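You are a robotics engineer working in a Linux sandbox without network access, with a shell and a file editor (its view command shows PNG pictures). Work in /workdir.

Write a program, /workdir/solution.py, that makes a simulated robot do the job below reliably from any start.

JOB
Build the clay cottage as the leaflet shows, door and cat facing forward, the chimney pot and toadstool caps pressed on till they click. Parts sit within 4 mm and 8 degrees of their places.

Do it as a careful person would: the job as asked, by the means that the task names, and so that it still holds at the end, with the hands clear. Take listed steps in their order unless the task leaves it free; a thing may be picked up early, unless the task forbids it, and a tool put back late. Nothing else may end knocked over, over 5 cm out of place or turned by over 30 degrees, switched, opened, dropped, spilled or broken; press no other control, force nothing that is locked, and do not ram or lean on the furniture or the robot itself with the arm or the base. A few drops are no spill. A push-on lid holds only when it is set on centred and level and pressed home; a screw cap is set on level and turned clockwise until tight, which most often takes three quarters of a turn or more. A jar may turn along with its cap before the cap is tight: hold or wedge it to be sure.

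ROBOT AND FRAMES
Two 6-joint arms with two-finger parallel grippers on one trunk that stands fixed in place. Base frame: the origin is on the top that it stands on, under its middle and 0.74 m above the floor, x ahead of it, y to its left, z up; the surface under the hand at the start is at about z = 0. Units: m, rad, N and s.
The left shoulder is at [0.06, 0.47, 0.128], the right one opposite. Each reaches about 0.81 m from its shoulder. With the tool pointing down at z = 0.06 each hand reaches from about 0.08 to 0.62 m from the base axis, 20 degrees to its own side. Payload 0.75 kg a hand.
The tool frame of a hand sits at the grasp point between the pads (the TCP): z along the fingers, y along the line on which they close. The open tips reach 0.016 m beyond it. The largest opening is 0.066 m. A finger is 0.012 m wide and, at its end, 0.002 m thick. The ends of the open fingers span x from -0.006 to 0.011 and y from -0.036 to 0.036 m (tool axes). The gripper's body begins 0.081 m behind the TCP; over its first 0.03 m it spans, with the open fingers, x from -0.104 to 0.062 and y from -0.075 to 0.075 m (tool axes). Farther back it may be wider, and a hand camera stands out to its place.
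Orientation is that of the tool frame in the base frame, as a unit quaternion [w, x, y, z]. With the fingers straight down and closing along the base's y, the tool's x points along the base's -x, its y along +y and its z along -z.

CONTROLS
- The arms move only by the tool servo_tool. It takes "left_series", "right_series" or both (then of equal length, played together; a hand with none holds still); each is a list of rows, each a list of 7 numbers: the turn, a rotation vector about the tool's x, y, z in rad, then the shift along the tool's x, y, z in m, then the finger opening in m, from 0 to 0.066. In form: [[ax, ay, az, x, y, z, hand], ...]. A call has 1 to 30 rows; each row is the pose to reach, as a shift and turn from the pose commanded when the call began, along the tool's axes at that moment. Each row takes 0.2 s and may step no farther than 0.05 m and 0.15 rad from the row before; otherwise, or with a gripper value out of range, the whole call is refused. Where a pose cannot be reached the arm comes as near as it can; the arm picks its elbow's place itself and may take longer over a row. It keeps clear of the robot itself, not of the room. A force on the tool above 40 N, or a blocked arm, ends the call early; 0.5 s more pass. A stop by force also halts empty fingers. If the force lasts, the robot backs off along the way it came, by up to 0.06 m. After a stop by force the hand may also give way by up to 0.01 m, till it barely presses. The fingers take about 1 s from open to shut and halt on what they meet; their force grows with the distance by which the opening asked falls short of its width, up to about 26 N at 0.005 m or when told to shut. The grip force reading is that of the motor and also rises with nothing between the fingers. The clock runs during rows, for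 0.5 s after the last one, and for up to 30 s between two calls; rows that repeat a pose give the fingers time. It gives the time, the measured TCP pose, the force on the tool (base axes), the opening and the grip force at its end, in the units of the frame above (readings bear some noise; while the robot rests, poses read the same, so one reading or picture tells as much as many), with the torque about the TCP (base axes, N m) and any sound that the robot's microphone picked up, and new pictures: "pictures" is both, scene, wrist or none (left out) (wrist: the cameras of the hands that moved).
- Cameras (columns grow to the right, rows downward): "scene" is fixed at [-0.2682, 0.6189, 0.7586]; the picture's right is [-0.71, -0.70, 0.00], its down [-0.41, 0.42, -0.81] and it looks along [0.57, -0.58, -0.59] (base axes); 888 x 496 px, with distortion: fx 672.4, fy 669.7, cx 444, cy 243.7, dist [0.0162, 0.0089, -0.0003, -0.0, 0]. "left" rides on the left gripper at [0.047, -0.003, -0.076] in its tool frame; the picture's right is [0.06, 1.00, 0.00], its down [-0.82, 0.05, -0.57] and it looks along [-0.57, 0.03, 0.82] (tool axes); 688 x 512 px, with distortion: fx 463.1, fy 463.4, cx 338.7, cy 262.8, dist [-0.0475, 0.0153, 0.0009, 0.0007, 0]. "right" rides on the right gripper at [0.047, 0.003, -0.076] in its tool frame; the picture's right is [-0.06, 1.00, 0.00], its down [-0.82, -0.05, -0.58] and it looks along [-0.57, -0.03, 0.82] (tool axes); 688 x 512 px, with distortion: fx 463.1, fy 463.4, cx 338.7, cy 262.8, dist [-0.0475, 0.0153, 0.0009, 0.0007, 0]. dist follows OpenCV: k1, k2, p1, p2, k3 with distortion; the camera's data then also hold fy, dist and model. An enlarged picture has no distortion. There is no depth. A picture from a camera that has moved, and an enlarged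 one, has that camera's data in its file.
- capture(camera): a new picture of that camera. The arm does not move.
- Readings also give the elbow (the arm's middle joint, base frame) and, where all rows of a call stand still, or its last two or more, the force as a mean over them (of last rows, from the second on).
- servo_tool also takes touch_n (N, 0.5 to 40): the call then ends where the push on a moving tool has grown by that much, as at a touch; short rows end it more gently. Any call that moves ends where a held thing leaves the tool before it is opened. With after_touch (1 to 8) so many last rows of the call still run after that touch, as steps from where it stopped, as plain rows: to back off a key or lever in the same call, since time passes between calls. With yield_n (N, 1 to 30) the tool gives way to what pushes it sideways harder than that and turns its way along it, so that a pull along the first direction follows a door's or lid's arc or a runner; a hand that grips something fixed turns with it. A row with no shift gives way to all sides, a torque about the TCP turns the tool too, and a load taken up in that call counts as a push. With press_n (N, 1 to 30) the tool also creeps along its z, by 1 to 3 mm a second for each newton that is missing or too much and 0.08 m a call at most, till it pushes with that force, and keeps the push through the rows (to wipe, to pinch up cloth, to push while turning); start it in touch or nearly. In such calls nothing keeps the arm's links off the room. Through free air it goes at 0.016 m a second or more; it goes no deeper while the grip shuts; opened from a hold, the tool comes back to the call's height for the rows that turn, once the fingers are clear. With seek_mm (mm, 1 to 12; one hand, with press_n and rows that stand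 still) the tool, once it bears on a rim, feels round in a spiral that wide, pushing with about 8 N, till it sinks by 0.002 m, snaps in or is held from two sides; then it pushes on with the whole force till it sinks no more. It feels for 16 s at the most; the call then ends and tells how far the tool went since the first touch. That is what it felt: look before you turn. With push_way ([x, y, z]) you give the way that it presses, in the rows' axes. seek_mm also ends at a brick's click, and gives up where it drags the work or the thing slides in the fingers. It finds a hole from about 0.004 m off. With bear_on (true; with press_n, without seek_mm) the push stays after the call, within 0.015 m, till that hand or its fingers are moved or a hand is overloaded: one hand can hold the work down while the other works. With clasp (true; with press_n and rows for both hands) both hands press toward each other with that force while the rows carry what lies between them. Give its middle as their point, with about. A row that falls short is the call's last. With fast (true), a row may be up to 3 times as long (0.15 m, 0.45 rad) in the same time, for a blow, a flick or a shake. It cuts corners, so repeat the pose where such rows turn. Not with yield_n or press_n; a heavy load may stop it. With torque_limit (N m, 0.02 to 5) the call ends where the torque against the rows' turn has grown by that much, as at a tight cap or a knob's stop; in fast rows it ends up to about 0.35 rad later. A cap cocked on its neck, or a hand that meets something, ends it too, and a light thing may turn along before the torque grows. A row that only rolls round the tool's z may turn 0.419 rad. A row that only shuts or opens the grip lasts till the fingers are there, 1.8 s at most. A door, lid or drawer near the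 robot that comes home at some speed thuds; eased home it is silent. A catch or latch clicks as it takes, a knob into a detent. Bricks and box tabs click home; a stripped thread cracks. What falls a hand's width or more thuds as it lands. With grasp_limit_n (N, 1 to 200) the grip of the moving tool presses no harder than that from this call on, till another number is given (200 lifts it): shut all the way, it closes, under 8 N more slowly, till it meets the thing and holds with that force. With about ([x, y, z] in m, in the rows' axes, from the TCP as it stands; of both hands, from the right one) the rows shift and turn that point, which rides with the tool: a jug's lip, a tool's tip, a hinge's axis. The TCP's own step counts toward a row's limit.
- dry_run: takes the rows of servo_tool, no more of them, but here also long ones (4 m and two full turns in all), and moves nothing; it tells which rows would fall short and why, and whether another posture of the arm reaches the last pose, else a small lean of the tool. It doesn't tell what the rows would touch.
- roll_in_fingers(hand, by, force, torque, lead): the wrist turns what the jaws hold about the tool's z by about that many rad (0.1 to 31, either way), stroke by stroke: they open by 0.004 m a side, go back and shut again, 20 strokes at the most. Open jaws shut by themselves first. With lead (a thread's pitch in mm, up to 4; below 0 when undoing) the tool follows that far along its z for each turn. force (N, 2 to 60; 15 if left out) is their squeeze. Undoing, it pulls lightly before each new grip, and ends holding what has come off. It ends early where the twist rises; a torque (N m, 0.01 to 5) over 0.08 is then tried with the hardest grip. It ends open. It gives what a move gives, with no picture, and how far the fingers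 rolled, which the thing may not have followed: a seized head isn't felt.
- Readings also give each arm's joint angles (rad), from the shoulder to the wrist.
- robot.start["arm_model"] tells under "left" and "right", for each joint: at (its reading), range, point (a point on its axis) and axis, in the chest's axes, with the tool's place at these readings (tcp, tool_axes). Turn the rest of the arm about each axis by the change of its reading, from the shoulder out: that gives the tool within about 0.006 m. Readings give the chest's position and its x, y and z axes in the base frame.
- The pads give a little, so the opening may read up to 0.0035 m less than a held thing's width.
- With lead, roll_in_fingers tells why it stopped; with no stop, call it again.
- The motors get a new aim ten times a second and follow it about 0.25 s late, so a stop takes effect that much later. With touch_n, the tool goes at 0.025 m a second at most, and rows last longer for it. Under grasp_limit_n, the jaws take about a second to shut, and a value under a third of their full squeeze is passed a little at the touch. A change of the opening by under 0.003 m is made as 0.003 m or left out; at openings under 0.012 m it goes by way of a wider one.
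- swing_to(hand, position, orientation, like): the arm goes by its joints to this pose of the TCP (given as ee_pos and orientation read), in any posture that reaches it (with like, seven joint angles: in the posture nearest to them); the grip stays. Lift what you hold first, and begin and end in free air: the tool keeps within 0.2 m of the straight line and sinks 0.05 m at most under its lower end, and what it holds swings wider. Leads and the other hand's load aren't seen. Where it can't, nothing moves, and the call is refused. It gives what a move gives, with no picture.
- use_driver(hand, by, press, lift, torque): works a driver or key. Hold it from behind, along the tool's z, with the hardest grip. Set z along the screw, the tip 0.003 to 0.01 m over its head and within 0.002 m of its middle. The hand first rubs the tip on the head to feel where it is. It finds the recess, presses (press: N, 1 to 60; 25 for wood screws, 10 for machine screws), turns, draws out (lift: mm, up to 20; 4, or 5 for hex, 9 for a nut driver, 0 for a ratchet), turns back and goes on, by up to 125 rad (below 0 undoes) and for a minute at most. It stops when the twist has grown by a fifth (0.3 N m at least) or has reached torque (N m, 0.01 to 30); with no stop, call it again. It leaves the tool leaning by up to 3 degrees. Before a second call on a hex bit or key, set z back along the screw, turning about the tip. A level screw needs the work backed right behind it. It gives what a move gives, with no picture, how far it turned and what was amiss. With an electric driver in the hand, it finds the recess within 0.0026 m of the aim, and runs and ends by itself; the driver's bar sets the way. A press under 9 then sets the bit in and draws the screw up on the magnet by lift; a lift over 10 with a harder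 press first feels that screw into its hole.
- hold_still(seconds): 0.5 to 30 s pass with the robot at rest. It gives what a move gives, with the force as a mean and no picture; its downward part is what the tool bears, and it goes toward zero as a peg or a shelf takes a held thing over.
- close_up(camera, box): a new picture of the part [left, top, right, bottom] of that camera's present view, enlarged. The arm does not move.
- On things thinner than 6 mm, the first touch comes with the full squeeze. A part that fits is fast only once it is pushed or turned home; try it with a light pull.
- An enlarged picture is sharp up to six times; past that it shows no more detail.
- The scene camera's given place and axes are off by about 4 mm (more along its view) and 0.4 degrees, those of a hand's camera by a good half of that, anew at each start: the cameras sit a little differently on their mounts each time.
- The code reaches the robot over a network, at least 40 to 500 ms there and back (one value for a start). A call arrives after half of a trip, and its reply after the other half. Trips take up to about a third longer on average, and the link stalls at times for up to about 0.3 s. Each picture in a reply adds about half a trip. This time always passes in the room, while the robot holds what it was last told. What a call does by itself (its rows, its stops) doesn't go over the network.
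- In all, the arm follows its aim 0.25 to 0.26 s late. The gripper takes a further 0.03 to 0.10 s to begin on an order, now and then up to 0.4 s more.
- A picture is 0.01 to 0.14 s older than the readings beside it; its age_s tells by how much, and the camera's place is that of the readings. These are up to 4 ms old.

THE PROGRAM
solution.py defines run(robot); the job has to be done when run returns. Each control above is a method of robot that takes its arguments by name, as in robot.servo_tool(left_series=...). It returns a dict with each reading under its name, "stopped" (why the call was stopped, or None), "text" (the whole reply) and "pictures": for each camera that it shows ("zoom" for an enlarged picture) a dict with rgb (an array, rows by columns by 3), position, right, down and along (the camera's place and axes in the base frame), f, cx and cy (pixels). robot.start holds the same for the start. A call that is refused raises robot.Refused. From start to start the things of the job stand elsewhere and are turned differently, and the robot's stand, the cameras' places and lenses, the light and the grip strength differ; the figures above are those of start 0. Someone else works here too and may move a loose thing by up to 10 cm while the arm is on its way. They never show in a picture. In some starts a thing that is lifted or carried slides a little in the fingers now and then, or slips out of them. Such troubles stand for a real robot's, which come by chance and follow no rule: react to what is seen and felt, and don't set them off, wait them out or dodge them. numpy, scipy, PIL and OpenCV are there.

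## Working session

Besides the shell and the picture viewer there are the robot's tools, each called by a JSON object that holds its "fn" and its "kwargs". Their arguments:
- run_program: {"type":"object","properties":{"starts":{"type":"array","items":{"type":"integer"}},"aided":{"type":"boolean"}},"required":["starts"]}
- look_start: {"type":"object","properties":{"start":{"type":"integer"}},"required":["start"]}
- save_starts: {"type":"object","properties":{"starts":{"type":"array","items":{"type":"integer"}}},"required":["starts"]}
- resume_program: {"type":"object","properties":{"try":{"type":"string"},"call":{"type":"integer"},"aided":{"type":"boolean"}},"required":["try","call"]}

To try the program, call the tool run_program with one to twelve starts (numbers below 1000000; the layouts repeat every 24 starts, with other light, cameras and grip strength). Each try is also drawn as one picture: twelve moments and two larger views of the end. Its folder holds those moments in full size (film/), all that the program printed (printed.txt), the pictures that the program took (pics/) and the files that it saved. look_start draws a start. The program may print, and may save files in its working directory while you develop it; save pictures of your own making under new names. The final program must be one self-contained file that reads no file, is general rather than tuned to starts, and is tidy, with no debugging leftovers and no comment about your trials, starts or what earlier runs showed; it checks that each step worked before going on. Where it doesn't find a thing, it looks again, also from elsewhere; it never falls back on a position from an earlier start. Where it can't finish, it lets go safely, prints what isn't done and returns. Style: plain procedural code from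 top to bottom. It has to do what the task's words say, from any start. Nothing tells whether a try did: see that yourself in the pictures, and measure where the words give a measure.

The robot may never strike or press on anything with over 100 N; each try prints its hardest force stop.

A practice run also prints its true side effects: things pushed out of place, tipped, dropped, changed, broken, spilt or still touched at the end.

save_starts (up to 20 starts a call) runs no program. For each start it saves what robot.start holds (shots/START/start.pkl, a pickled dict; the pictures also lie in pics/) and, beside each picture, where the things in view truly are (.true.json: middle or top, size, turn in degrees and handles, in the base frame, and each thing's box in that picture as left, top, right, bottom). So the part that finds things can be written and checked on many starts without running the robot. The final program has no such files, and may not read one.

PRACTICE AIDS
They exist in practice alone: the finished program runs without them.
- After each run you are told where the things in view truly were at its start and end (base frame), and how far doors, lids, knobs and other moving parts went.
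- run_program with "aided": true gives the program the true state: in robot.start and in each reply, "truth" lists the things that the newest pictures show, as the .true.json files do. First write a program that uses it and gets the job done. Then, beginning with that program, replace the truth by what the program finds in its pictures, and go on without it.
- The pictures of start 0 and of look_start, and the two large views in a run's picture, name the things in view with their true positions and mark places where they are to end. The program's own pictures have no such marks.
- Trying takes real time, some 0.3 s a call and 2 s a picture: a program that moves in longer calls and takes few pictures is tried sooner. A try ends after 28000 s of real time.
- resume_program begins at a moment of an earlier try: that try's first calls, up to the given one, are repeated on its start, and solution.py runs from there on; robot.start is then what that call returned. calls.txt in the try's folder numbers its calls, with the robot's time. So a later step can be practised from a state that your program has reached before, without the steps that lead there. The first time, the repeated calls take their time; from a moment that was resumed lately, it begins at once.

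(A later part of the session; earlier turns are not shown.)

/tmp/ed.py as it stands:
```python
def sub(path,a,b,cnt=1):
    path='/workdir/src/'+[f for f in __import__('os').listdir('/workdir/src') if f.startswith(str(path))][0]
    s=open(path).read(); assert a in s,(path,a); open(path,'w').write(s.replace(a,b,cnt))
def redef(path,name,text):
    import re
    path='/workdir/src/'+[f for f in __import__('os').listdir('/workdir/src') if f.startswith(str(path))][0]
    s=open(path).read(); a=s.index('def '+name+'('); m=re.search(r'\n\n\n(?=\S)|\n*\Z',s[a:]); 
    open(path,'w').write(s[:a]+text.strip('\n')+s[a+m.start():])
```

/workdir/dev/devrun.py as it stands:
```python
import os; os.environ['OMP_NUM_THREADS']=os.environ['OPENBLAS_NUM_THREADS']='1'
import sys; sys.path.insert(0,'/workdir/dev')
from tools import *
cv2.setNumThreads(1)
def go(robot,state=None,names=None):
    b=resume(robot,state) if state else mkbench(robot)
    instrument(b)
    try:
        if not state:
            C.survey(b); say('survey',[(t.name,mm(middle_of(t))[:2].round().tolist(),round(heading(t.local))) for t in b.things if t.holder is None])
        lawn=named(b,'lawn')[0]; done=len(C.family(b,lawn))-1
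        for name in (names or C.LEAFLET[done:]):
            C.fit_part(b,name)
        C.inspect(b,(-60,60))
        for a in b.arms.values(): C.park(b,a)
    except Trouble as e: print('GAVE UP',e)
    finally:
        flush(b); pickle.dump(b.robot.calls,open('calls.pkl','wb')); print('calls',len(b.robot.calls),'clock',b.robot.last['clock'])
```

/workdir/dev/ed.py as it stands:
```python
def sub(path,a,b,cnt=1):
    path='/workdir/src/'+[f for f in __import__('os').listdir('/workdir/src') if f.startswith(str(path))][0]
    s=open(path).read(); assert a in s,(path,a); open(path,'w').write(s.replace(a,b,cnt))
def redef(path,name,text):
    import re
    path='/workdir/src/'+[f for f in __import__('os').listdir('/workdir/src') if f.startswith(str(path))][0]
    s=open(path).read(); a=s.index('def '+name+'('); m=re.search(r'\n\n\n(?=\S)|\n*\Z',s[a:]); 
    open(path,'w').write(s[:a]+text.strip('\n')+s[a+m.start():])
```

```bash
cd /workdir/runs
for s in 2 7; do sed -n '/BRING door/,$p' 018_start$s/log.txt | head -44 | tail -41 | cut -c1-125; echo ----; done
```

```text
   snap #179 left
    obs rack s0.39 n546 sh0.22 st1.3 [-0.8  0.6 -0.3] [-0.3  0.3  0.3] 
    part door s0.46 n193 sh0.67 st0.3 [ 0.3 -0.   0.1] [ 0.1 -0.  -0.3]
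      glide #181 free by [  5.4   0.6 -10.3] miss [-1.1 -0.4 -1. ] F [0.3, 0.8, 2.0] 
      glide #182 free by [  6.5   0.4 -14.1] miss [-0.6 -0.9 -0. ] F [-0.6, -1.1, 2.7] 
      glide #183 free by [  4.6   0.8 -11.3] miss [-0.2 -0.7  0.4] F [-0.6, -1.5, 3.3] 
      glide #185 TOUCH by [ 0.  0. 19.] miss [-0.3  1.  -0.9] F [0.1, -1.0, -4.6] 
      glide #186 free by [ 0.  0. 25.] miss [-0.8  2.  -1.3] F [0.6, -0.1, -4.0] 
   snap #187 left
    load door s0.37 n184 sh0.49 st0.8 [0.5 0.5 0.7] [ 0.4 -0.3  0.3] w4.7 
  put door #187 t=314
   snap #191 left
    load door s0.35 n193 sh0.51 st1.0 [-1.5 -0.   0.5] [ 0.1  1.2 -0.2] w4.7 
    obs lawn s0.53 n317 sh0.27 st2.4 [-2.4  0.8  1.7] [-0.1 -0.1 -0.1] 
      glide #192 free by [ 0.7 -0.7 -7. ] miss [-0.   1.3 -0.8] F [3.6, -12.1, 1.4] 
      glide #193 free by [  0.   -1.3 -46.5] miss [-0.2 -0.2  0.2] F [-0.2, -0.4, 1.8] 
   snap #194 left
    load door s0.32 n182 sh0.48 st1.5 [-0.6 -0.5  0.4] [-0.3 -0.2 -0.4] w4.7 
    obs lawn s0.61 n322 sh0.23 st1.6 [ 0.4 -0.1 -0.3] [0.  0.1 0.1] 
      glide #195 free by [ 0.7 -1.  -6.1] miss [-0.4  0.4  0. ] F [-2.4, 6.4, -0.2] 
      glide #196 free by [ 0.4 -0.4 -3.5] miss [ 1.6  0.9 -0.4] F [1.3, -0.2, 2.7] 
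      glide #197 free by [-1.6 -0.9  9.4] miss [ 0.2  1.2 -0.4] F [0.3, -2.0, -3.8] 
      glide #198 free by [-0.2 -1.2 -5.1] miss [-0.2  0.7 -0.5] F [0.3, -1.3, 1.3] 
      glide #199 free by [ 0.2 -0.7 -3. ] miss [-0.1  0.4  0.7] F [-0.1, -0.5, 1.4] 
      glide #200 TOUCH by [ 0.1 -0.4 -6.2] miss [ 1.  -0.1  3.1] F [-0.5, 0.4, 10.2] 
   lower False
      glide #201 TOUCH by [ 0.   0.  12.4] miss [ 0.1  0.6 -1.3] F [0.2, -1.8, -3.6] 
   snap #202 left
    load door s0.33 n190 sh0.48 st1.8 [-2.7 -0.8  1. ] [-0.6  1.5 -0.3] w4.7 
    obs lawn s0.61 n321 sh0.23 st1.9 [-0.2  0.2  0.3] [ 0.  0. -0.] 
      glide #203 free by [-0.  -2.7 -6.4] miss [1.4 0.6 0.3] F [3.3, -10.0, -0.1] 
      glide #204 free by [-1.4 -0.6 -3.8] miss [ 1.1  0.2 -0.1] F [-1.9, 3.4, 3.1] 
      glide #205 free by [-1.1 -0.2  9.1] miss [ 0.5 -0.3 -0.7] F [1.8, -2.0, -4.2] 
      glide #206 free by [-0.5  0.3 -4.8] miss [ 0.9 -0.1  0.5] F [3.5, -10.3, -0.8] 
      glide #207 free by [-0.9  0.1 -4. ] miss [-0.4 -0.5  0. ] F [0.6, -0.9, 1.8] 
      glide #208 TOUCH by [ 0.4  0.5 -5.5] miss [-0.6 -0.9  3.6] F [-0.8, 4.5, 6.4] 
   lower False
      glide #209 TOUCH by [ 0.   0.  11.9] miss [-0.3  0.9 -0.3] F [-0.3, -0.9, -3.2] 
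   snap #210 left
    load door s0.35 n205 sh0.52 st1.4 [-2.2  0.2  0.9] [0.3 1.2 0.2] w4.7 
    obs lawn s0.61 n330 sh0.22 st1.8 [-0.   0.2 -0.1] [-0.  0.  0.] 
----
   snap #182 left
    obs rack s0.43 n542 sh0.22 st0.8 [-0.3  0.  -0. ] [-0.1  0.2  0.3] 
    part door s0.50 n191 sh0.66 st0.7 [ 0.3 -0.5 -0.3] [-0.3  0.3 -0.3]
      glide #184 free by [  6.5   0.7 -11.1] miss [-0.6 -1.   0.6] F [-0.4, -1.3, 2.2] 
      glide #185 free by [  6.    0.8 -15.7] miss [-1.4 -1.3  0.5] F [1.4, -0.9, 1.5] 
      glide #186 free by [  5.4   1.2 -11.8] miss [-0.4  0.1  0.6] F [-0.4, -0.4, 2.2] 
      glide #188 TOUCH by [ 0.  0. 19.] miss [ 0.   1.1 -1.8] F [0.3, -1.6, -4.3] 
      glide #189 free by [ 0.  0. 25.] miss [-0.6  0.5 -1.9] F [0.1, -0.7, -4.0] 
   snap #190 left
    load door s0.36 n184 sh0.49 st1.3 [ 1.1 -1.1  0.8] [-1.  -0.9  0. ] w4.8 
  put door #190 t=355
   snap #194 left
    load door s0.40 n202 sh0.52 st1.3 [-0.8  0.5  0.5] [ 0.7  0.2 -0.4] w4.8 
    obs lawn s0.48 n300 sh0.27 st1.5 [-0.1  1.3  0.7] [-0.1  0.   0.1] 
      glide #195 free by [ 1.7 -1.9 -7. ] miss [-0.1  0.9  0. ] F [5.0, -12.4, 1.2] 
      glide #196 free by [  0.1  -0.9 -49.5] miss [ 0.4 -0.1  1. ] F [1.1, -0.8, 2.2] 
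   snap #197 left
    load door s0.36 n189 sh0.49 st1.3 [-1.5 -0.1  0.8] [ 0.   0.6 -0.1] w4.8 
    obs lawn s0.55 n310 sh0.22 st1.5 [0.3 0.4 0.1] [ 0. -0.  0.] 
      glide #198 free by [ 0.1 -1.8 -6.8] miss [0.7 0.5 0.1] F [1.5, -3.9, 1.3] 
      glide #199 free by [-0.7 -0.5 -3.6] miss [-0.7  0.7 -0.9] F [-1.2, 3.1, 0.6] 
      glide #200 free by [ 0.7 -0.7  9.9] miss [-0.5  1.2 -2.1] F [0.9, -1.4, -4.6] 
      glide #201 free by [ 0.5 -1.2 -3.4] miss [ 0.1 -0.5  1.7] F [0.8, -0.3, 1.6] 
      glide #202 free by [-0.1  0.5 -5.2] miss [-0.2  0.4 -0.3] F [1.0, -2.2, 1.0] 
      glide #203 TOUCH by [ 0.2 -0.4 -5.2] miss [ 0.3 -0.8  3.9] F [-2.4, 6.7, 4.7] 
   lower False
      glide #204 TOUCH by [ 0.   0.  11.6] miss [-0.1  0.3 -0.6] F [0.3, -2.2, -2.7] 
   snap #205 left
    load door s0.44 n203 sh0.53 st0.5 [ 0.3  0.  -0.2] [ 0.1 -0.2 -0.3] w4.8 
    obs lawn s0.55 n311 sh0.21 st1.5 [-0.   0.1 -0.1] [-0.  0.  0.] 
      glide #206 free by [-0.3  0.8 -6.3] miss [ 0.4  0.1 -0.3] F [-0.6, 1.8, 1.7] 
      glide #207 free by [-0.4 -0.1 -3.2] miss [-0.4 -0.1 -0.6] F [-1.7, 2.3, 0.5] 
      glide #208 TOUCH by [ 0.4  0.1 -4.9] miss [ 0.3 -1.6  3.7] F [-1.1, 0.0, 6.4] 
   lower False
      glide #209 TOUCH by [ 0.   0.  11.8] miss [ 0.2  0.8 -0.5] F [0.4, -1.3, -4.8] 
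   snap #210 left
    load door s0.43 n216 sh0.54 st0.1 [ 0.  0. -0.] [-0.  -0.1  0.1] w4.8 
    obs lawn s0.55 n309 sh0.21 st1.6 [ 0.2 -0.2  0.1] [ 0.  -0.  -0.1] 
      glide #211 free by [-0.7  1.  -6.6] miss [ 1.1 -0.3  1.3] F [0.8, -1.1, 2.5] 
      glide #212 free by [-1.1  0.3 -4.8] miss [ 0.4  0.7 -0.2] F [-1.0, 1.8, 1.2] 
      glide #213 free by [-0.4 -0.7  9.2] miss [ 0.   1.1 -2.1] F [0.2, -1.9, -4.0] 
----
```

```bash
cd /workdir/runs && for s in 0 1 4 5 7; do echo == $s; grep -B1 -E 'load \w+ None.*w[0-9.]+ $' 018_start$s/log.txt | grep snap | head -4 | tr '\n' ' '; echo; done; for s in 0 1 2 4 5 7; do echo $s $(grep -c 'lower True' 018_start$s/log.txt) $(grep -c 'lower False' 018_start$s/log.txt) $(grep -c STOPPED 018_start$s/log.txt) $(grep TEXT 018_start$s/log.txt | tr '\n' ' '); done
```

```text
== 0
   snap #453 right    snap #459 right 
== 1
   snap #523 right    snap #527 right    snap #531 right    snap #535 right 
== 4
   snap #191 right 
== 5
   snap #183 right    snap #338 left    snap #342 left    snap #346 left 
== 7
   snap #40 left    snap #438 left 
0 17 4 0 TEXT #407 ['heard: snap'] TEXT #511 ['heard: snap'] TEXT #553 ['heard: snap']
1 14 8 0 TEXT #471 ['heard: snap']
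2 8 32 0
4 12 3 0
5 9 4 0
7 6 44 0
```

```bash
cd /workdir && wc -l src/*.py dev/*.py && cat src/1_geometry.py src/2_shapes.py
```

```text
   139 src/1_geometry.py
   155 src/2_shapes.py
   191 src/3_vision.py
   118 src/4_arms.py
   288 src/5_world.py
   186 src/6_plans.py
   299 src/7_handling.py
    76 src/8_job.py
     3 src/build.py
    37 dev/cal.py
  1452 dev/cottage.py
    18 dev/devrun.py
    46 dev/dry.py
     8 dev/ed.py
    48 dev/fingerfit.py
    45 dev/kin.py
    34 dev/lag.py
    55 dev/lawnfit.py
    67 dev/shape.py
   107 dev/tools.py
   108 dev/trk.py
    25 dev/vis.py
  3505 total
"""Builds the clay cottage of the leaflet with two arms and their hand cameras.

The cameras survey the table, which also calibrates the arms. Each part is then looked at, picked up,
lined up over its place by sight, lowered in and checked. Poses are 4 x 4 matrices in metres; the
dimensions of the parts are written in millimetres.
"""
from itertools import product
from types import SimpleNamespace as Record

import cv2
import numpy as np
from numpy.linalg import inv, norm
from scipy.spatial import ConvexHull
from scipy.spatial.transform import Rotation

MM = 0.001
DEG = np.pi / 180
UP = np.array([0.0, 0.0, 1.0])


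class Trouble(Exception):
    """A step did not work out."""


# ---------------------------------------------------------------- poses

def frame(rotation=np.eye(3), position=(0, 0, 0)):
    pose = np.eye(4)
    pose[:3, :3], pose[:3, 3] = rotation, position
    return pose


def shift(x=0.0, y=0.0, z=0.0):
    return frame(position=(x, y, z))


def turn(axis, angle):
    i, j = {"x": (1, 2), "y": (2, 0), "z": (0, 1)}[axis]
    pose = np.eye(4)
    pose[i, i] = pose[j, j] = np.cos(angle)
    pose[i, j], pose[j, i] = -np.sin(angle), np.sin(angle)
    return pose


def twist(step):
    """The pose made of a shift and a rotation vector."""
    return frame(Rotation.from_rotvec(step[3:]).as_matrix(), step[:3])


def untwist(pose):
    return np.r_[pose[:3, 3], Rotation.from_matrix(pose[:3, :3]).as_rotvec()]


def adjoint(pose):
    """Carries a small twist from the frame of the pose to the frame that it is given in."""
    matrix = np.zeros((6, 6))
    matrix[:3, :3] = matrix[3:, 3:] = pose[:3, :3]
    matrix[:3, 3:] = np.cross(pose[:3, 3], pose[:3, :3].T).T
    return matrix


def carried(cov, pose):
    return adjoint(pose) @ cov @ adjoint(pose).T


def spread(*sigmas):
    """The covariance of a twist from three deviations in mm and three in degrees."""
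    return np.diag(np.r_[np.multiply(sigmas[:3], MM), np.multiply(sigmas[3:], DEG)] ** 2 + 1e-14)


def apply(pose, points):
    return points @ pose[:3, :3].T + pose[:3, 3]


def unit(vectors):
    return vectors / (norm(vectors, axis=-1, keepdims=True) + 1e-12)


def moved(pose, step):
    return frame(pose[:3, :3], pose[:3, 3] + step)


def between(start, end, part):
    return start @ twist(untwist(inv(start) @ end) * part)


# ---------------------------------------------------------------- arm kinematics

SHOULDER = {"left": np.array([0.06, 0.47, 0.128]), "right": np.array([0.06, -0.47, 0.128])}
JOINT_SIGNS = {"left": np.array([-1, 1, 1, -1, 1, -1]), "right": np.ones(6)}
UPPER_ARM, FOREARM, WRIST_TO_TCP = np.array([0.05955, 0, 0.3]), 0.3, 0.1997
JOINT_LOW = np.array([-3.0, -1.75, 0.30, -2.9, 0.20, -3.0])
JOINT_HIGH = np.array([3.0, 1.20, 3.05, 2.9, 2.15, 3.0])


def links(side, q):
    """The frames at the six joints and, last, of the tool."""
    waist = frame(position=SHOULDER[side]) @ turn("z", q[0])
    shoulder = waist @ turn("y", q[1])
    elbow = shoulder @ shift(*UPPER_ARM) @ turn("y", q[2])
    forearm = elbow @ shift(z=FOREARM) @ turn("z", q[3])
    wrist = forearm @ turn("y", q[4])
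    hand = wrist @ turn("z", q[5])
    return waist, shoulder, elbow, forearm, wrist, hand, hand @ shift(z=WRIST_TO_TCP)


def forward(side, q):
    return links(side, q)[-1]


def jacobian(side, q):
    """The tool's shift and turn in base axes for a change of each joint."""
    *joints, tool = links(side, q)
    axes = np.array([joint[:3, k] for joint, k in zip(joints, (2, 1, 1, 2, 1, 2))])
    levers = tool[:3, 3] - np.array([joint[:3, 3] for joint in joints])
    return np.c_[np.cross(axes, levers), axes].T


def inverse(side, tool):
    """The joint angles for a pose of the tool, with the elbow up; the arm is stretched if it is too far."""
    x, y, z = tool[:3, 3] - tool[:3, 2] * WRIST_TO_TCP - SHOULDER[side]
    upper, kink = norm(UPPER_ARM), np.arctan2(UPPER_ARM[0], UPPER_ARM[2])
    bend = np.arccos(np.clip((x * x + y * y + z * z - upper ** 2 - FOREARM ** 2) / (2 * upper * FOREARM), -1, 1))
    lean = np.arctan2(np.hypot(x, y), z) - np.arctan2(FOREARM * np.sin(bend), upper + FOREARM * np.cos(bend))
    waist = np.arctan2(y, x)
    rest = (turn("z", waist) @ turn("y", lean + bend)).T @ tool
    return np.array([waist, lean - kink, bend + kink, np.arctan2(rest[1, 2], rest[0, 2]),
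                     np.arccos(np.clip(rest[2, 2], -1, 1)), np.arctan2(rest[2, 1], -rest[2, 0])])


def joint_room(q):
    return min(np.min(q - JOINT_LOW), np.min(JOINT_HIGH - q))


def pointing(position, heading=0.0, tilt=0.0):
    """A tool that points down, with its camera behind it as seen along the heading, tilted ahead."""
    return frame(position=position) @ turn("z", heading) @ turn("y", np.pi - tilt)


# ---------------------------------------------------------------- shapes

def ring(x, y, z, radius, radius_y=None, corners=32):
    angles = np.arange(corners) * 2 * np.pi / corners
    return np.c_[x + radius * np.cos(angles), y + (radius_y or radius) * np.sin(angles), np.full(corners, z)]


def rect(x, y, z, length, width):
    return np.array([[x + a * length / 2, y + b * width / 2, z] for a, b in ((-1, -1), (1, -1), (1, 1), (-1, 1))])


def block(x, y, low, high, length, width, bevel=0.0):
    ends = [rect(x, y, z, length - 2 * bevel, width - 2 * bevel) for z in (low, high)]
    return np.vstack(ends + [rect(x, y, z, length - cut, width - 2 * bevel + cut)
                             for z in (low + bevel, high - bevel) for cut in (0, 2 * bevel) if bevel])


def lathe(x, y, profile, corners=32):
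    return np.vstack([ring(x, y, z, radius, corners=corners) for radius, z in profile])


def rod(x, y, low, high, radius, bevel=0.8):
    return lathe(x, y, [(radius - bevel, low), (radius, low + bevel), (radius, high - bevel), (radius - bevel, high)])


def egg(x, y, z, a, b, c):
    return np.vstack([ring(x, y, z + c * np.sin(t), a * np.cos(t), b * np.cos(t), 16) for t in np.linspace(-1.4, 1.4, 9)])


def on_face(points, y):
    """Stands a flat outline up in the plane at y."""
    return np.c_[points[:, 0], np.full(len(points), y), points[:, 1]]


def solid(corners, colour, creases=False):
    """The convex hull of corners given in mm. Its sharp edges show only if it has creases."""
    points = np.asarray(corners, float) * MM
    hull = ConvexHull(points)
    planes = hull.equations
    face, corner = np.divmod(np.arange(3 * len(planes)), 3)
    neighbour = hull.neighbors.ravel()
    bend = np.sum(planes[face, :3] * planes[neighbour, :3], 1)
    edge = (face < neighbour) & (bend < 0.99999)
    centre = (points.min(0) + points.max(0)) / 2
    return Record(points=points, colour=colour, flat=False, centre=centre, radius=norm(points - centre, axis=1).max(),
                  planes=planes[np.unique(planes.round(5), axis=0, return_index=True)[1]],
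                  ends=np.c_[hull.simplices[face, (corner + 1) % 3], hull.simplices[face, (corner + 2) % 3]][edge],
                  sides=np.stack([planes[face[edge]], planes[neighbour[edge]]]), sharp=(bend[edge] < 0.6) & creases)


def mark(corners, colour, normal=UP):
    """A patch or the mouth of a hole: it shows in pictures but hides nothing."""
    patch = solid(np.vstack([corners + np.multiply(normal, lift) for lift in (0.02, 0.04)]), colour)
    patch.flat = True
    return patch


def skin(solids, pitch):
    """Points spread over the surface of the solids, about a pitch apart."""
    points = []
    for body in solids:
        if not body.flat:
            for a, b, c in body.points[ConvexHull(body.points).simplices]:
                steps = int(max(norm(a - b), norm(b - c), norm(c - a)) / pitch) + 1
                i, j = np.triu_indices(steps + 1)
                points.append(a + np.outer(i / steps, b - a) + np.outer((j - i) / steps, c - a))
    points = np.vstack(points)
    points = points[np.argsort(-norm(points - points.mean(0), axis=1))]
    return points[np.unique(np.floor(points / pitch), axis=0, return_index=True)[1]]


def fingers(opening):
    """The two fingertips and, behind them, the fingers' roots, in the tool's frame."""
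    def section(side, z, back, front, inner, outer, flare=0):
        return [[x, side * (opening / MM / 2 + y), z] for x, y in ((back, inner), (back, outer), (front, inner + flare), (front, outer))]
    tips = [solid(section(s, 16, -1.2, 8.8, -0.2, 1.5) + section(s, -20, -14.2, 16, 3.4, 17.1), "finger") for s in (-1, 1)]
    roots = [solid(section(s, -20, -14.2, 16, 3.4, 17.1) + section(s, -45, -24, 21, 4, 29), "finger") for s in (-1, 1)]
    bosses = [solid(section(s, -46, -24, 27, 3.5, 42) + section(s, -57, -30, 35, 3.5, 42) + section(s, -64, -30, 35, 3.5, 42), "finger")
              for s in (-1, 1)]
    return tips + roots + bosses


GRIPPER_BODY = [solid(block(2, 0, -81, -64, 66, 150), "finger"), solid(block(-21, 0, -125, -81, 166, 150), "finger"),
                solid(block(47, 0, -90, -70, 30, 44), "finger"), solid(rod(0, 0, -235, -125, 55), "finger")]
PINCH = np.array([3.8, 0, 16]) * MM  # the middle between the very tips of the fingers


# ---------------------------------------------------------------- the kit

def socket(holds, x, y, z, depth, heading=0, mouth=None, tight=0):
    """The place of a part's foot in its holder's frame, how deep it slides in, and how far it must then be pressed."""
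    return Record(holds=holds, seat=shift(x * MM, y * MM, z * MM) @ turn("z", heading * DEG), depth=depth * MM, mouth=mouth, tight=tight * MM)


def hole(holds, x, y, heading, size, wall):
    """A socket in a board: round if it has one size, else oblong."""
    rim = ring(0, 0, 16, size[0] / 2) if len(size) == 1 else rect(0, 0, 16, *size)
    return socket(holds, x, y, 5, 11, heading, mark(apply(shift(x, y) @ turn("z", heading * DEG), rim), "hole in " + wall))


def kind(solids, colour, symmetry=1, sockets=(), pitch=3):
    """A type of thing. Its symmetry is the number of headings in which it looks the same; 0 if it is round."""
    points = np.vstack([body.points for body in solids])
    return Record(solids=solids, colour=colour, symmetry=symmetry, sockets=list(sockets), skin=skin(solids, pitch * MM),
                  points=points, centre=(points.min(0) + points.max(0)) / 2, radius=norm(np.ptp(points, axis=0)) / 2)


def make_kinds():
    panel = solid(block(0, 0, 0, 68, 52, 6, 0.5), "cream")
    windows = [mark(on_face(ring(0, 42.4, 0, 14), 3 * side), "brown", (0, side, 0)) for side in (-1, 1)]
    arch = np.vstack([ring(0, 40, 0, 13), rect(0, 12.6, 0, 26, 2)])
    door = solid(np.vstack([on_face(arch, -3), on_face(arch, -4.5)]), "blue")
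    fence = [solid(block(0, 0, 0, 12.7, 44, 6, 0.5), "white"), solid(block(0, 0, 22.4, 29.2, 40, 3), "white")]
    fence += [solid(block(x, 0, 12, 38, 7.7, 5.3, 0.6), "white") for x in (-18, -6, 6, 18)]
    roof = [solid(np.vstack([block(0, 0, 6.5, 11.6, 104, 104), rect(0, 0, 42.3, 104, 0.5)]), "red"),
            solid(block(0, 0, 38, 55.6, 100, 12, 0.7), "brown"), solid(block(36, 30, 15, 40.4, 20, 20, 0.7), "slate"),
            solid(rod(36, 30, 40, 49.6, 4), "slate"), solid(block(0, 0, 0, 7, 58, 58), "red")]
    cat = [solid(block(0, 0, 0, 10.5, 22, 18, 0.6), "slate"), solid(egg(0, -3, 39.3, 9.3, 7.9, 7.9), "orange"),
           solid(lathe(0, -0.8, [(5.3, 10.5), (8.3, 15.5), (9.5, 20.5), (8.5, 27.5), (5.6, 33.5)], 16), "orange"),
           solid(lathe(8.8, 5.3, [(2.2, 16), (2.2, 30)], 10), "orange")]
    cat += [solid(lathe(x, -3.2, [(3.2, 44.4), (0.2, 52)], 10), "orange") for x in (-5.7, 5.7)]
    lawn_holes = [hole("light", -25, 15, 0, [38.8], "green")]
    lawn_holes += [hole("log", -25 + x, 15 + y, 0, [14.8], "green") for x, y in product((-36, 36), repeat=2)]
    lawn_holes += [hole(holds, x, y, heading, [52.8, 6.8], "green") for holds, x, y, heading in
                   (("door", -25, -21, 0), ("wall", -25, 51, 0), ("wall", -61, 15, 90), ("wall", 11, 15, 90))]
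    lawn_holes += [hole("stem", x, y, 0, [14.8], "green") for x, y in ((72, 4), (60, 50))]
    lawn_holes += [hole("cat", 68, -50, 0, [22.8, 18.8], "green")]
    lawn_holes += [hole("fence", x, -62, 0, [44.8, 6.8], "green") for x in (-66, 16)]
    rack_holes = [hole(holds, 0, 34.3 * (k - 2.5), 0, [46.5 if holds == "fence" else 54.5, 8.5], "wood")
                  for k, holds in enumerate(("door", "wall", "wall", "wall", "fence", "fence"))]
    stand_holes = [hole("log" if y > -44 else None, x, y, 0, [16.5], "wood") for y in (44, 0, -44) for x in (-24, 24)]
    leaning = turn("y", 0.516)
    return {
        "lawn": kind([solid(block(0, 0, 0, 16, 196, 152), "green")], "green", 1, lawn_holes + [socket("roof", -25, 15, 66.5, 6.5)], 5),
        "rack": kind([solid(block(0, 0, 0, 16, 80, 201), "wood", True)], "wood", 1, rack_holes, 5),
        "stand": kind([solid(block(0, 0, 0, 16, 88, 128), "wood", True)], "wood", 1, stand_holes, 5),
        "leaflet": kind([solid(apply(leaning, block(2, 0, 0, 302, 4, 425)), "white")], "white", pitch=12),
        "light": kind([solid(rod(0, 0, 0, 19, 19), "white"),
                       solid(lathe(0, 0, [(3, 19), (4.7, 26), (0.4, 36)], 12), "yellow")], "white", 0),
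        "log": kind([solid(rod(0, 0, 0, 68, 7), "brown")], "brown", 0),
        "wall": kind([panel] + windows, "cream", 2),
        "door": kind([panel, door], "cream"),
        "roof": kind(roof, "red", 1, [socket("pot", 36, 30, 40.4, 4.4, tight=4.6)]),
        "pot": kind([solid(rod(0, 0, 0, 25.2, 8.5), "orange"), solid(rod(0, 0, 20.2, 25.2, 9.4), "orange")], "orange", 0),
        "stem": kind([solid(rod(0, 0, 0, 38, 7), "white"), solid(rod(0, 0, 37, 46, 3.9), "white")], "white", 0,
                     [socket("cap", 0, 0, 38, 4, tight=4)]),
        "cap": kind([solid(lathe(0, 0, [(16, 0), (16, 6), (14.6, 9), (12.7, 12), (9.2, 14.6), (5.2, 16.4), (2, 17.2)]), "red")], "red", 0),
        "cat": kind(cat, "orange"),
        "fence": kind(fence, "white", 2),
    }


KINDS = make_kinds()
```

```bash
cd /workdir && cat src/3_vision.py src/4_arms.py
```

```text
# ---------------------------------------------------------------- fitting shapes to a picture

# For each colour, against that of the table: the middle and the spread of log(red / green) and of
# log(blue / green), and the range of log(brightness).
COLOURS = {
    "green": (-0.68, -0.55, 0.25, 0.25, -1.9, 0.6), "red": (1.05, 0.25, 0.42, 0.2, -2.0, 0.3),
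    "orange": (0.68, -0.8, 0.2, 0.32, -1.5, 0.2), "brown": (0.3, -0.15, 0.14, 0.16, -1.9, -0.55),
    "wood": (0.22, -0.24, 0.08, 0.13, -0.9, 0.25), "cream": (0.0, -0.06, 0.05, 0.06, -0.7, 0.6),
    "white": (-0.01, 0.15, 0.06, 0.055, -0.45, 1.0), "slate": (-0.15, 0.17, 0.09, 0.1, -1.2, 0.05),
    "blue": (-0.65, 0.9, 0.35, 0.35, -2.0, 0.0), "yellow": (0.08, -0.35, 0.08, 0.18, -0.2, 0.6),
    "finger": (0.0, 0.17, 0.3, 0.3, -4.0, -0.75), "table": (0.0, 0.0, 0.05, 0.05, -0.5, 0.25),
}


def tone(view, rgb):
    """Redness, blueness and brightness against the table's, and how near the colour is to being overexposed."""
    level = np.log((rgb + 6) / (view.table + 6))
    glare = np.clip((rgb.max(-1) - 232) / 18, 0, 1)
    return np.stack([level[..., 0] - level[..., 1], level[..., 2] - level[..., 1], level[..., 1], glare], -1)


def likeness(tones, colour):
    red, blue, red_spread, blue_spread, dark, bright = COLOURS[colour]
    off = ((tones[..., 0] - red) / red_spread) ** 2 + ((tones[..., 1] - blue) / blue_spread) ** 2
    off = off / (1 + 3 * tones[..., 3]) + ((np.clip(tones[..., 2], dark, bright) - tones[..., 2]) / 0.15) ** 2
    return 1 / (1 + (off / 3) ** 2)


def table_colour(rgb, guess):
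    """The colour near the guess that fills much of the picture, or the guess if there is none."""
    pixels, colour = cv2.blur(rgb, (5, 5))[::6, ::6].reshape(-1, 3), guess
    for width in (0.12, 0.08, 0.05):
        off = abs(tone(Record(table=colour), pixels))
        alike = (off[:, 0] < width) & (off[:, 1] < width) & (off[:, 2] < 0.5)
        if alike.mean() < 0.08:
            return guess
        colour = np.median(pixels[alike], 0)
    return colour


def project(view, points):
    return points[..., :2] / np.maximum(points[..., 2:], 1e-3) * view.focal + view.centre


def sample(image, pixels, border=cv2.BORDER_REPLICATE):
    places = pixels.reshape(-1, pixels.shape[-2], 2).astype(np.float32)
    return cv2.remap(image, places, None, cv2.INTER_LINEAR, borderMode=border).reshape(pixels.shape[:-1] + image.shape[2:])


def hidden(eye, points, body, grow=0.0):
    """Which of the points a solid hides from the eye."""
    rays = points - eye
    nearest = np.clip(rays @ (body.centre - eye) / np.sum(rays * rays, 1), 0, 1)
    near = np.flatnonzero(norm(eye + nearest[:, None] * rays - body.centre, axis=1) < body.radius + 2 * abs(grow))
    result = np.zeros(len(points), bool)
    if len(near):
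        rate = rays[near] @ body.planes[:, :3].T
        rate[abs(rate) < 1e-12] = 1e-12
        crossing = -(body.planes[:, :3] @ eye + body.planes[:, 3] - grow) / rate
        result[near] = np.where(rate < 0, crossing, 0).max(1) < np.where(rate > 0, crossing, 1).min(1).clip(None, 1)
    return result


def outline(view, seen, solids, others=(), spacing=4.0, whole=False):
    """Points on the edges of a shape that show in the picture, with their outward normals there.

    Seen is the shape's pose in the camera's frame; others are such poses, with solids, of what may hide it.
    """
    eye, rows = inv(seen)[:3, 3], [np.zeros((0, 7))]
    for k, body in enumerate(solids):
        facing = body.sides[..., :3] @ eye + body.sides[..., 3] > 0
        corners, rim = apply(seen, body.points), facing[0] != facing[1]
        shown = (rim | (facing[0] & body.sharp)) & (corners[body.ends, 2] > 0.01).all(1)
        if not shown.any():
            continue
        pixels, (a, b) = project(view, corners), body.ends[shown].T
        lengths = np.minimum(norm(pixels[b] - pixels[a], axis=1), 4000)
        marks = np.arange(spacing / 2, lengths.sum(), spacing)
        edge = np.searchsorted(np.cumsum(lengths), marks).clip(0, len(lengths) - 1)
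        part, a, b = 1 - (np.cumsum(lengths)[edge] - marks) / lengths[edge], a[edge], b[edge]
        part = part * corners[a, 2] / (part * corners[a, 2] + (1 - part) * corners[b, 2])
        normals = unit(pixels[b] - pixels[a])[:, ::-1] * [1, -1]
        normals *= np.sign(np.sum(normals * (pixels[a] - project(view, apply(seen, body.centre))), 1) + 1e-9)[:, None]
        rows.append(np.c_[body.points[a] + part[:, None] * (body.points[b] - body.points[a]), normals,
                          np.full(len(a), k), rim[shown][edge]])
    rows = np.vstack(rows)
    total = len(rows)
    if total and not whole:
        rows = rows[sample(view.free, project(view, apply(seen, rows[:, :3])), cv2.BORDER_CONSTANT) > 0.99]
    points, normals, owner = rows[:, :3], rows[:, 3:5], rows[:, 5].astype(int)
    colours = np.array([body.colour for body in solids])[owner]
    shown, inner = np.ones(len(rows), bool), rows[:, 6] == 0
    outward = np.c_[normals, np.zeros(len(rows))] @ seen[:3, :3] * apply(seen, points)[:, 2:] / view.focal
    beyond = eye + 3 * (points + 2.5 * outward - eye)
    for k, body in enumerate(solids):
        if not body.flat and len(solids) > 1:
            shown &= (owner == k) | ~hidden(eye, points, body, -1e-5)
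            if (colours == body.colour).any():
                inner |= (owner != k) & (colours == body.colour) & hidden(eye, beyond, body)
    for pose, bodies in others:
        nearer = apply(inv(pose) @ seen, points + unit(eye - points) * 0.003)
        for body in bodies:
            if not body.flat:
                shown &= ~hidden(inv(pose)[:3, 3], nearer, body, 0.001)
    return Record(points=points[shown], normals=normals[shown], outward=outward[shown], colours=colours[shown],
                  inner=inner[shown], share=shown.sum() / max(total, 1))


def profiles(view, seen, line, reach):
    """How well each spot across each point of an outline suits as that edge, and the light there."""
    pixels = project(view, apply(seen, line.points))
    across = pixels[:, None] + np.arange(-reach - 3, reach + 4)[:, None] * line.normals[:, None]
    along = line.normals[:, None, ::-1] * [1, -1]
    rgb = np.maximum(sum(sample(view.rgb, across + side * along) for side in (-1.3, 0, 1.3)) / 3, 0)
    tones = tone(view, rgb)
    inside, outside = (tones[:, :-6] + tones[:, 1:-5]) / 2, (tones[:, 6:] + tones[:, 5:-1]) / 2
    step = tones[:, 4:-2] - tones[:, 2:-4]
    contrast, fit = np.sqrt(step ** 2 @ [1.5, 1.5, 1, 0]), np.zeros(step.shape[:2])
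    for colour in set(line.colours):
        k = line.colours == colour
        if colour.startswith("hole in "):
            darker = np.clip(step[k, :, 2] * 10, 0, 1) * np.clip((outside[k, :, 2] - inside[k, :, 2]) * 6, 0, 1)
            fit[k] = likeness(outside[k], colour.split()[-1]) * darker
        else:
            apart = np.where(line.inner[k, None], 0.6, 1 - 0.7 * likeness(outside[k], colour))
            fit[k] = (0.1 + 0.9 * likeness(inside[k], colour)) * apart
    suits = contrast / (contrast + 0.15) * fit * (sample(view.free, across[:, 3:-3], cv2.BORDER_CONSTANT) > 0.99)
    return pixels, suits, (rgb / 255) ** 2.2


def edges(view, seen, line, reach):
    """The picture's best edge near each point of an outline, to a fraction of a pixel, and how well it suits."""
    pixels, suits, light = profiles(view, seen, line, reach)
    rows = np.arange(len(pixels))[:, None]
    best = (suits * np.exp(-0.5 * (np.arange(-reach, reach + 1) / reach) ** 2)).argmax(1)[:, None]
    window = light[rows, best + np.arange(7)]
    window = window / (window.mean(1, keepdims=True) + 0.005)
    slope = np.sum(np.diff(window, axis=1) * (window[:, 4:6].mean(1) - window[:, 1:3].mean(1))[:, None], 2)
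    slope = np.maximum(slope - 0.25 * slope[:, 1:5].max(1, keepdims=True), 0) * [0.3, 1, 1, 1, 1, 0.3] + 1e-9
    offset = best[:, 0] - reach + slope @ np.arange(-2.5, 3) / slope.sum(1)
    return pixels + line.normals * offset[:, None], suits[rows, best][:, 0]


def slopes(view, seen, line):
    """How far each point of an outline moves outward in the picture for a twist of the shape."""
    points = apply(seen, line.points)
    depth = -np.sum(line.normals * points[:, :2], 1) / points[:, 2]
    gradient = (np.c_[line.normals, depth] * view.focal / points[:, 2:]) @ seen[:3, :3]
    return np.c_[gradient, np.cross(line.points, gradient)]


def rough_fit(view, seen, line, cov):
    """The pose within the covariance that lays the outline on the most edges, by a narrowing random search."""
    random, root = np.random.default_rng(0), np.linalg.cholesky(cov)
    effect = slopes(view, seen, line) @ root
    reach = int(np.clip(3 * np.percentile(norm(effect, axis=1), 80), 4, 45))
    suits = profiles(view, seen, line, reach)[1].astype(np.float32)
    trials = np.vstack([np.zeros(6), random.normal(size=(1500, 6))])
    for blur in np.geomspace(max(reach / 7, 1), 1, 4):
        soft = cv2.GaussianBlur(cv2.dilate(suits, np.ones((1, 2 * int(blur / 2) + 1))), (0, 1), blur)
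        soft = np.pad(soft - soft.mean(1, keepdims=True), ((0, 0), (1, 1)))
        columns = np.clip(np.rint(trials @ effect.T) + reach + 1, 0, 2 * reach + 2).astype(int)
        worth = soft[np.arange(len(effect)), columns].mean(1) - 0.002 * np.sum(trials * trials, 1)
        best = trials[np.argsort(-worth)[:40]]
        scatter = inv(np.linalg.cholesky(4 * np.eye(6) + effect.T @ effect / len(effect) / (blur / 2) ** 2))
        trials = np.vstack([best, np.repeat(best, 20, 0) + random.normal(size=(800, 6)) @ scatter])
    return seen @ twist(root @ best[0])


def track(view, guess, solids, cov, others=(), spacing=4.0):
    """Fits a shape to the picture from a guess of its pose in the camera's frame; None if too little shows."""
    line = outline(view, guess, solids, others, spacing * 1.5)
    if len(line.points) < 8:
        return None
    seen, prior = rough_fit(view, guess, line, cov), inv(cov)
    for reach in (5, 3, 2):
        line = outline(view, seen, solids, others, spacing)
        if len(line.points) < 12:
            return None
        found, suits = edges(view, seen, line, reach)
        for _ in range(4):
            misses = np.sum((found - project(view, apply(seen, line.points))) * line.normals, 1)
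            effect, weights = slopes(view, seen, line), 0.3 * spacing * suits / (1 + (misses / (0.3 * reach)) ** 2)
            info, away = effect.T @ (effect * weights[:, None]), untwist(inv(guess) @ seen)
            pull = effect.T @ (weights * misses)
            step = np.linalg.solve(info + prior, pull - prior @ away)
            seen = seen @ twist(step)
    return Record(seen=seen, info=info, pull=pull - info @ step, cov=inv(info + prior), share=line.share, count=len(misses),
                  score=float(np.mean(suits * (abs(misses) < 1.2))), stray=float(np.sqrt(away @ prior @ away)))


# ---------------------------------------------------------------- the arms

WIDE_OPEN = 0.066
STIFFNESS = np.array([265, 265, 223, 100, 100, 100])  # N m / rad


def rotation_of(quaternion):
    return Rotation.from_quat(np.roll(quaternion, -1)).as_matrix()


def camera_of(picture):
    axes = np.array([picture["right"], picture["down"], picture["along"]]).T
    return frame(Rotation.from_matrix(axes).as_matrix(), picture["position"])


def new_arm(side, start):
    """An arm holds things like a board does, so it too has a holder and a pose in that holder's frame."""
    tool = frame(rotation_of(start[side + "_orientation"]), start[side + "_ee_pos"])
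    picture = start["pictures"][side]
    rgb = picture["rgb"].astype(np.float32)
    grey = np.median(rgb[:150, :, 1]) * np.array([0.95, 1, 0.86])
    mount = inv(tool) @ camera_of(picture)
    return Record(side=side, holder=None, local=tool, q=None, offsets=np.zeros(6), mount=mount, aim=None,
                  trim=np.zeros(6), opening=WIDE_OPEN, asked=WIDE_OPEN, table=table_colour(rgb, grey), load=None, parked=True)


def note(bench, reply):
    """Takes in the readings of a reply. The tool's position refines the coarser joint angles."""
    for side, arm in bench.arms.items():
        q = np.delete(reply[side + "_joint angles"], 2) * JOINT_SIGNS[side]
        lever = jacobian(side, q)[:3]
        miss = np.array(reply[side + "_ee_pos"]) - forward(side, q)[:3, 3]
        arm.q = q + lever.T @ np.linalg.solve(lever @ lever.T + 0.03 * np.eye(3), miss)
        arm.local, arm.opening = forward(side, arm.q + arm.offsets), reply[side + "_grip_width"]


def lag(arm, q, way):
    """How far the joints come to rest beyond their aims: they sag with the reach, and trail by their friction."""
    reach = norm(apply(forward(arm.side, q), -0.1 * UP)[:2] - SHOULDER[arm.side][:2])
    return (np.array([0, 50 * reach - 4, 7.3, 0, 0, 0]) - way * np.array([0.7, 24 * reach + 2, 5, 1.5, 1.5, 2.5])) * 1e-3


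def arrive(bench, arm, aim, reply):
    """Takes in the reply to a move. After an early stop the motors' aim is known only roughly."""
    note(bench, reply)
    arm.aim = aim
    if reply["stopped"]:
        arm.aim = forward(arm.side, arm.q - lag(arm, arm.q, 0))
        raise Trouble("the " + arm.side + " hand was stopped: " + reply["stopped"])
    return reply


def swing(bench, arm, tool):
    """Goes by the joints to a pose in free air."""
    q = inverse(arm.side, tool) - arm.offsets
    q -= lag(arm, q, np.clip((q - arm.q) / 0.03, -1, 1))
    aim = forward(arm.side, q)
    arm.trim = 0.7 * arm.trim
    arrive(bench, arm, aim, bench.robot.swing_to(hand=arm.side, position=aim[:3, 3].tolist(),
                                                 orientation=np.roll(Rotation.from_matrix(aim[:3, :3]).as_quat(), 1).tolist(),
                                                 like=np.insert(q * JOINT_SIGNS[arm.side], 2, 0).tolist()))


def play(bench, arm, aims, **options):
    """Sends the motors through these aims, one in each row."""
    rows = [np.r_[np.roll(untwist(inv(arm.aim) @ aim), 3), arm.asked].tolist() for aim in aims]
    return arrive(bench, arm, aims[-1], bench.robot.servo_tool(**{arm.side + "_series": rows}, **options))


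def glide(bench, arm, goal, stride=0.02, free=True, **options):
    """Moves straight to a pose, leading each joint by its friction. In free air it learns that lead."""
    step = untwist(inv(arm.local) @ goal)
    rows = int(min(max(norm(step[:3]) / stride, norm(step[3:]) / 0.08), 26)) + 1
    path = np.array([inverse(arm.side, between(arm.local, goal, k / rows)) - arm.offsets for k in range(rows + 1)])
    ways = np.clip(np.diff(path, axis=0) * rows / 4e-4, -1, 1)
    aims = [forward(arm.side, q - lag(arm, q, way) + arm.trim) for q, way in zip(path[1:], ways)]
    reply = play(bench, arm, aims + aims[-1:] * 2, **options)
    if free:
        arm.trim = 0.97 * arm.trim + 0.35 * np.clip(path[-1] - arm.q, -0.008, 0.008)
    return reply


def set_fingers(bench, arm, opening, **options):
    arm.asked = float(np.clip(opening, 0, WIDE_OPEN))
    return play(bench, arm, [arm.aim], **options)


def view_of(arm, picture):
    """A picture without distortion, with its camera's pose and the part that the fingers leave free."""
    rgb = picture["rgb"]
    if "dist" in picture:
        lens, plain = [np.array([[picture["f"], 0, picture["cx"]], [0, picture[key], picture["cy"]], [0, 0, 1]]) for key in ("fy", "f")]
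        maps = cv2.initUndistortRectifyMap(lens, np.array(picture["dist"], float), None, plain, rgb.shape[1::-1], cv2.CV_32FC1)
        rgb = cv2.remap(rgb, *maps, cv2.INTER_CUBIC, borderMode=cv2.BORDER_REPLICATE)
    rgb = rgb.astype(np.float32)
    view = Record(arm=arm, q=arm.q, pose=arm.local @ arm.mount, rgb=rgb, table=table_colour(rgb, arm.table), maps={},
                  focal=picture["f"], centre=np.array([picture["cx"], picture["cy"]]), free=np.ones(rgb.shape[:2], np.float32))
    view.free = uncovered(view, [(inv(arm.mount), fingers(arm.opening))], 3)
    return view


def uncovered(view, shapes, margin):
    """The free part of a picture without these shapes, given by their poses in the camera's frame."""
    free = view.free.copy()
    for seen, solids in shapes:
        for body in solids:
            points = apply(seen, body.points)
            if points[:, 2].min() > 0.003:
                hull = cv2.convexHull(project(view, points).clip(-3e4, 3e4).astype(np.int32))
                cv2.fillConvexPoly(free, hull, 0)
                cv2.polylines(free, [hull], True, 0, 2 * margin + 1)
    return free


def snap(bench, arm):
    return view_of(arm, play(bench, arm, [arm.aim], pictures="wrist")["pictures"][arm.side])
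```

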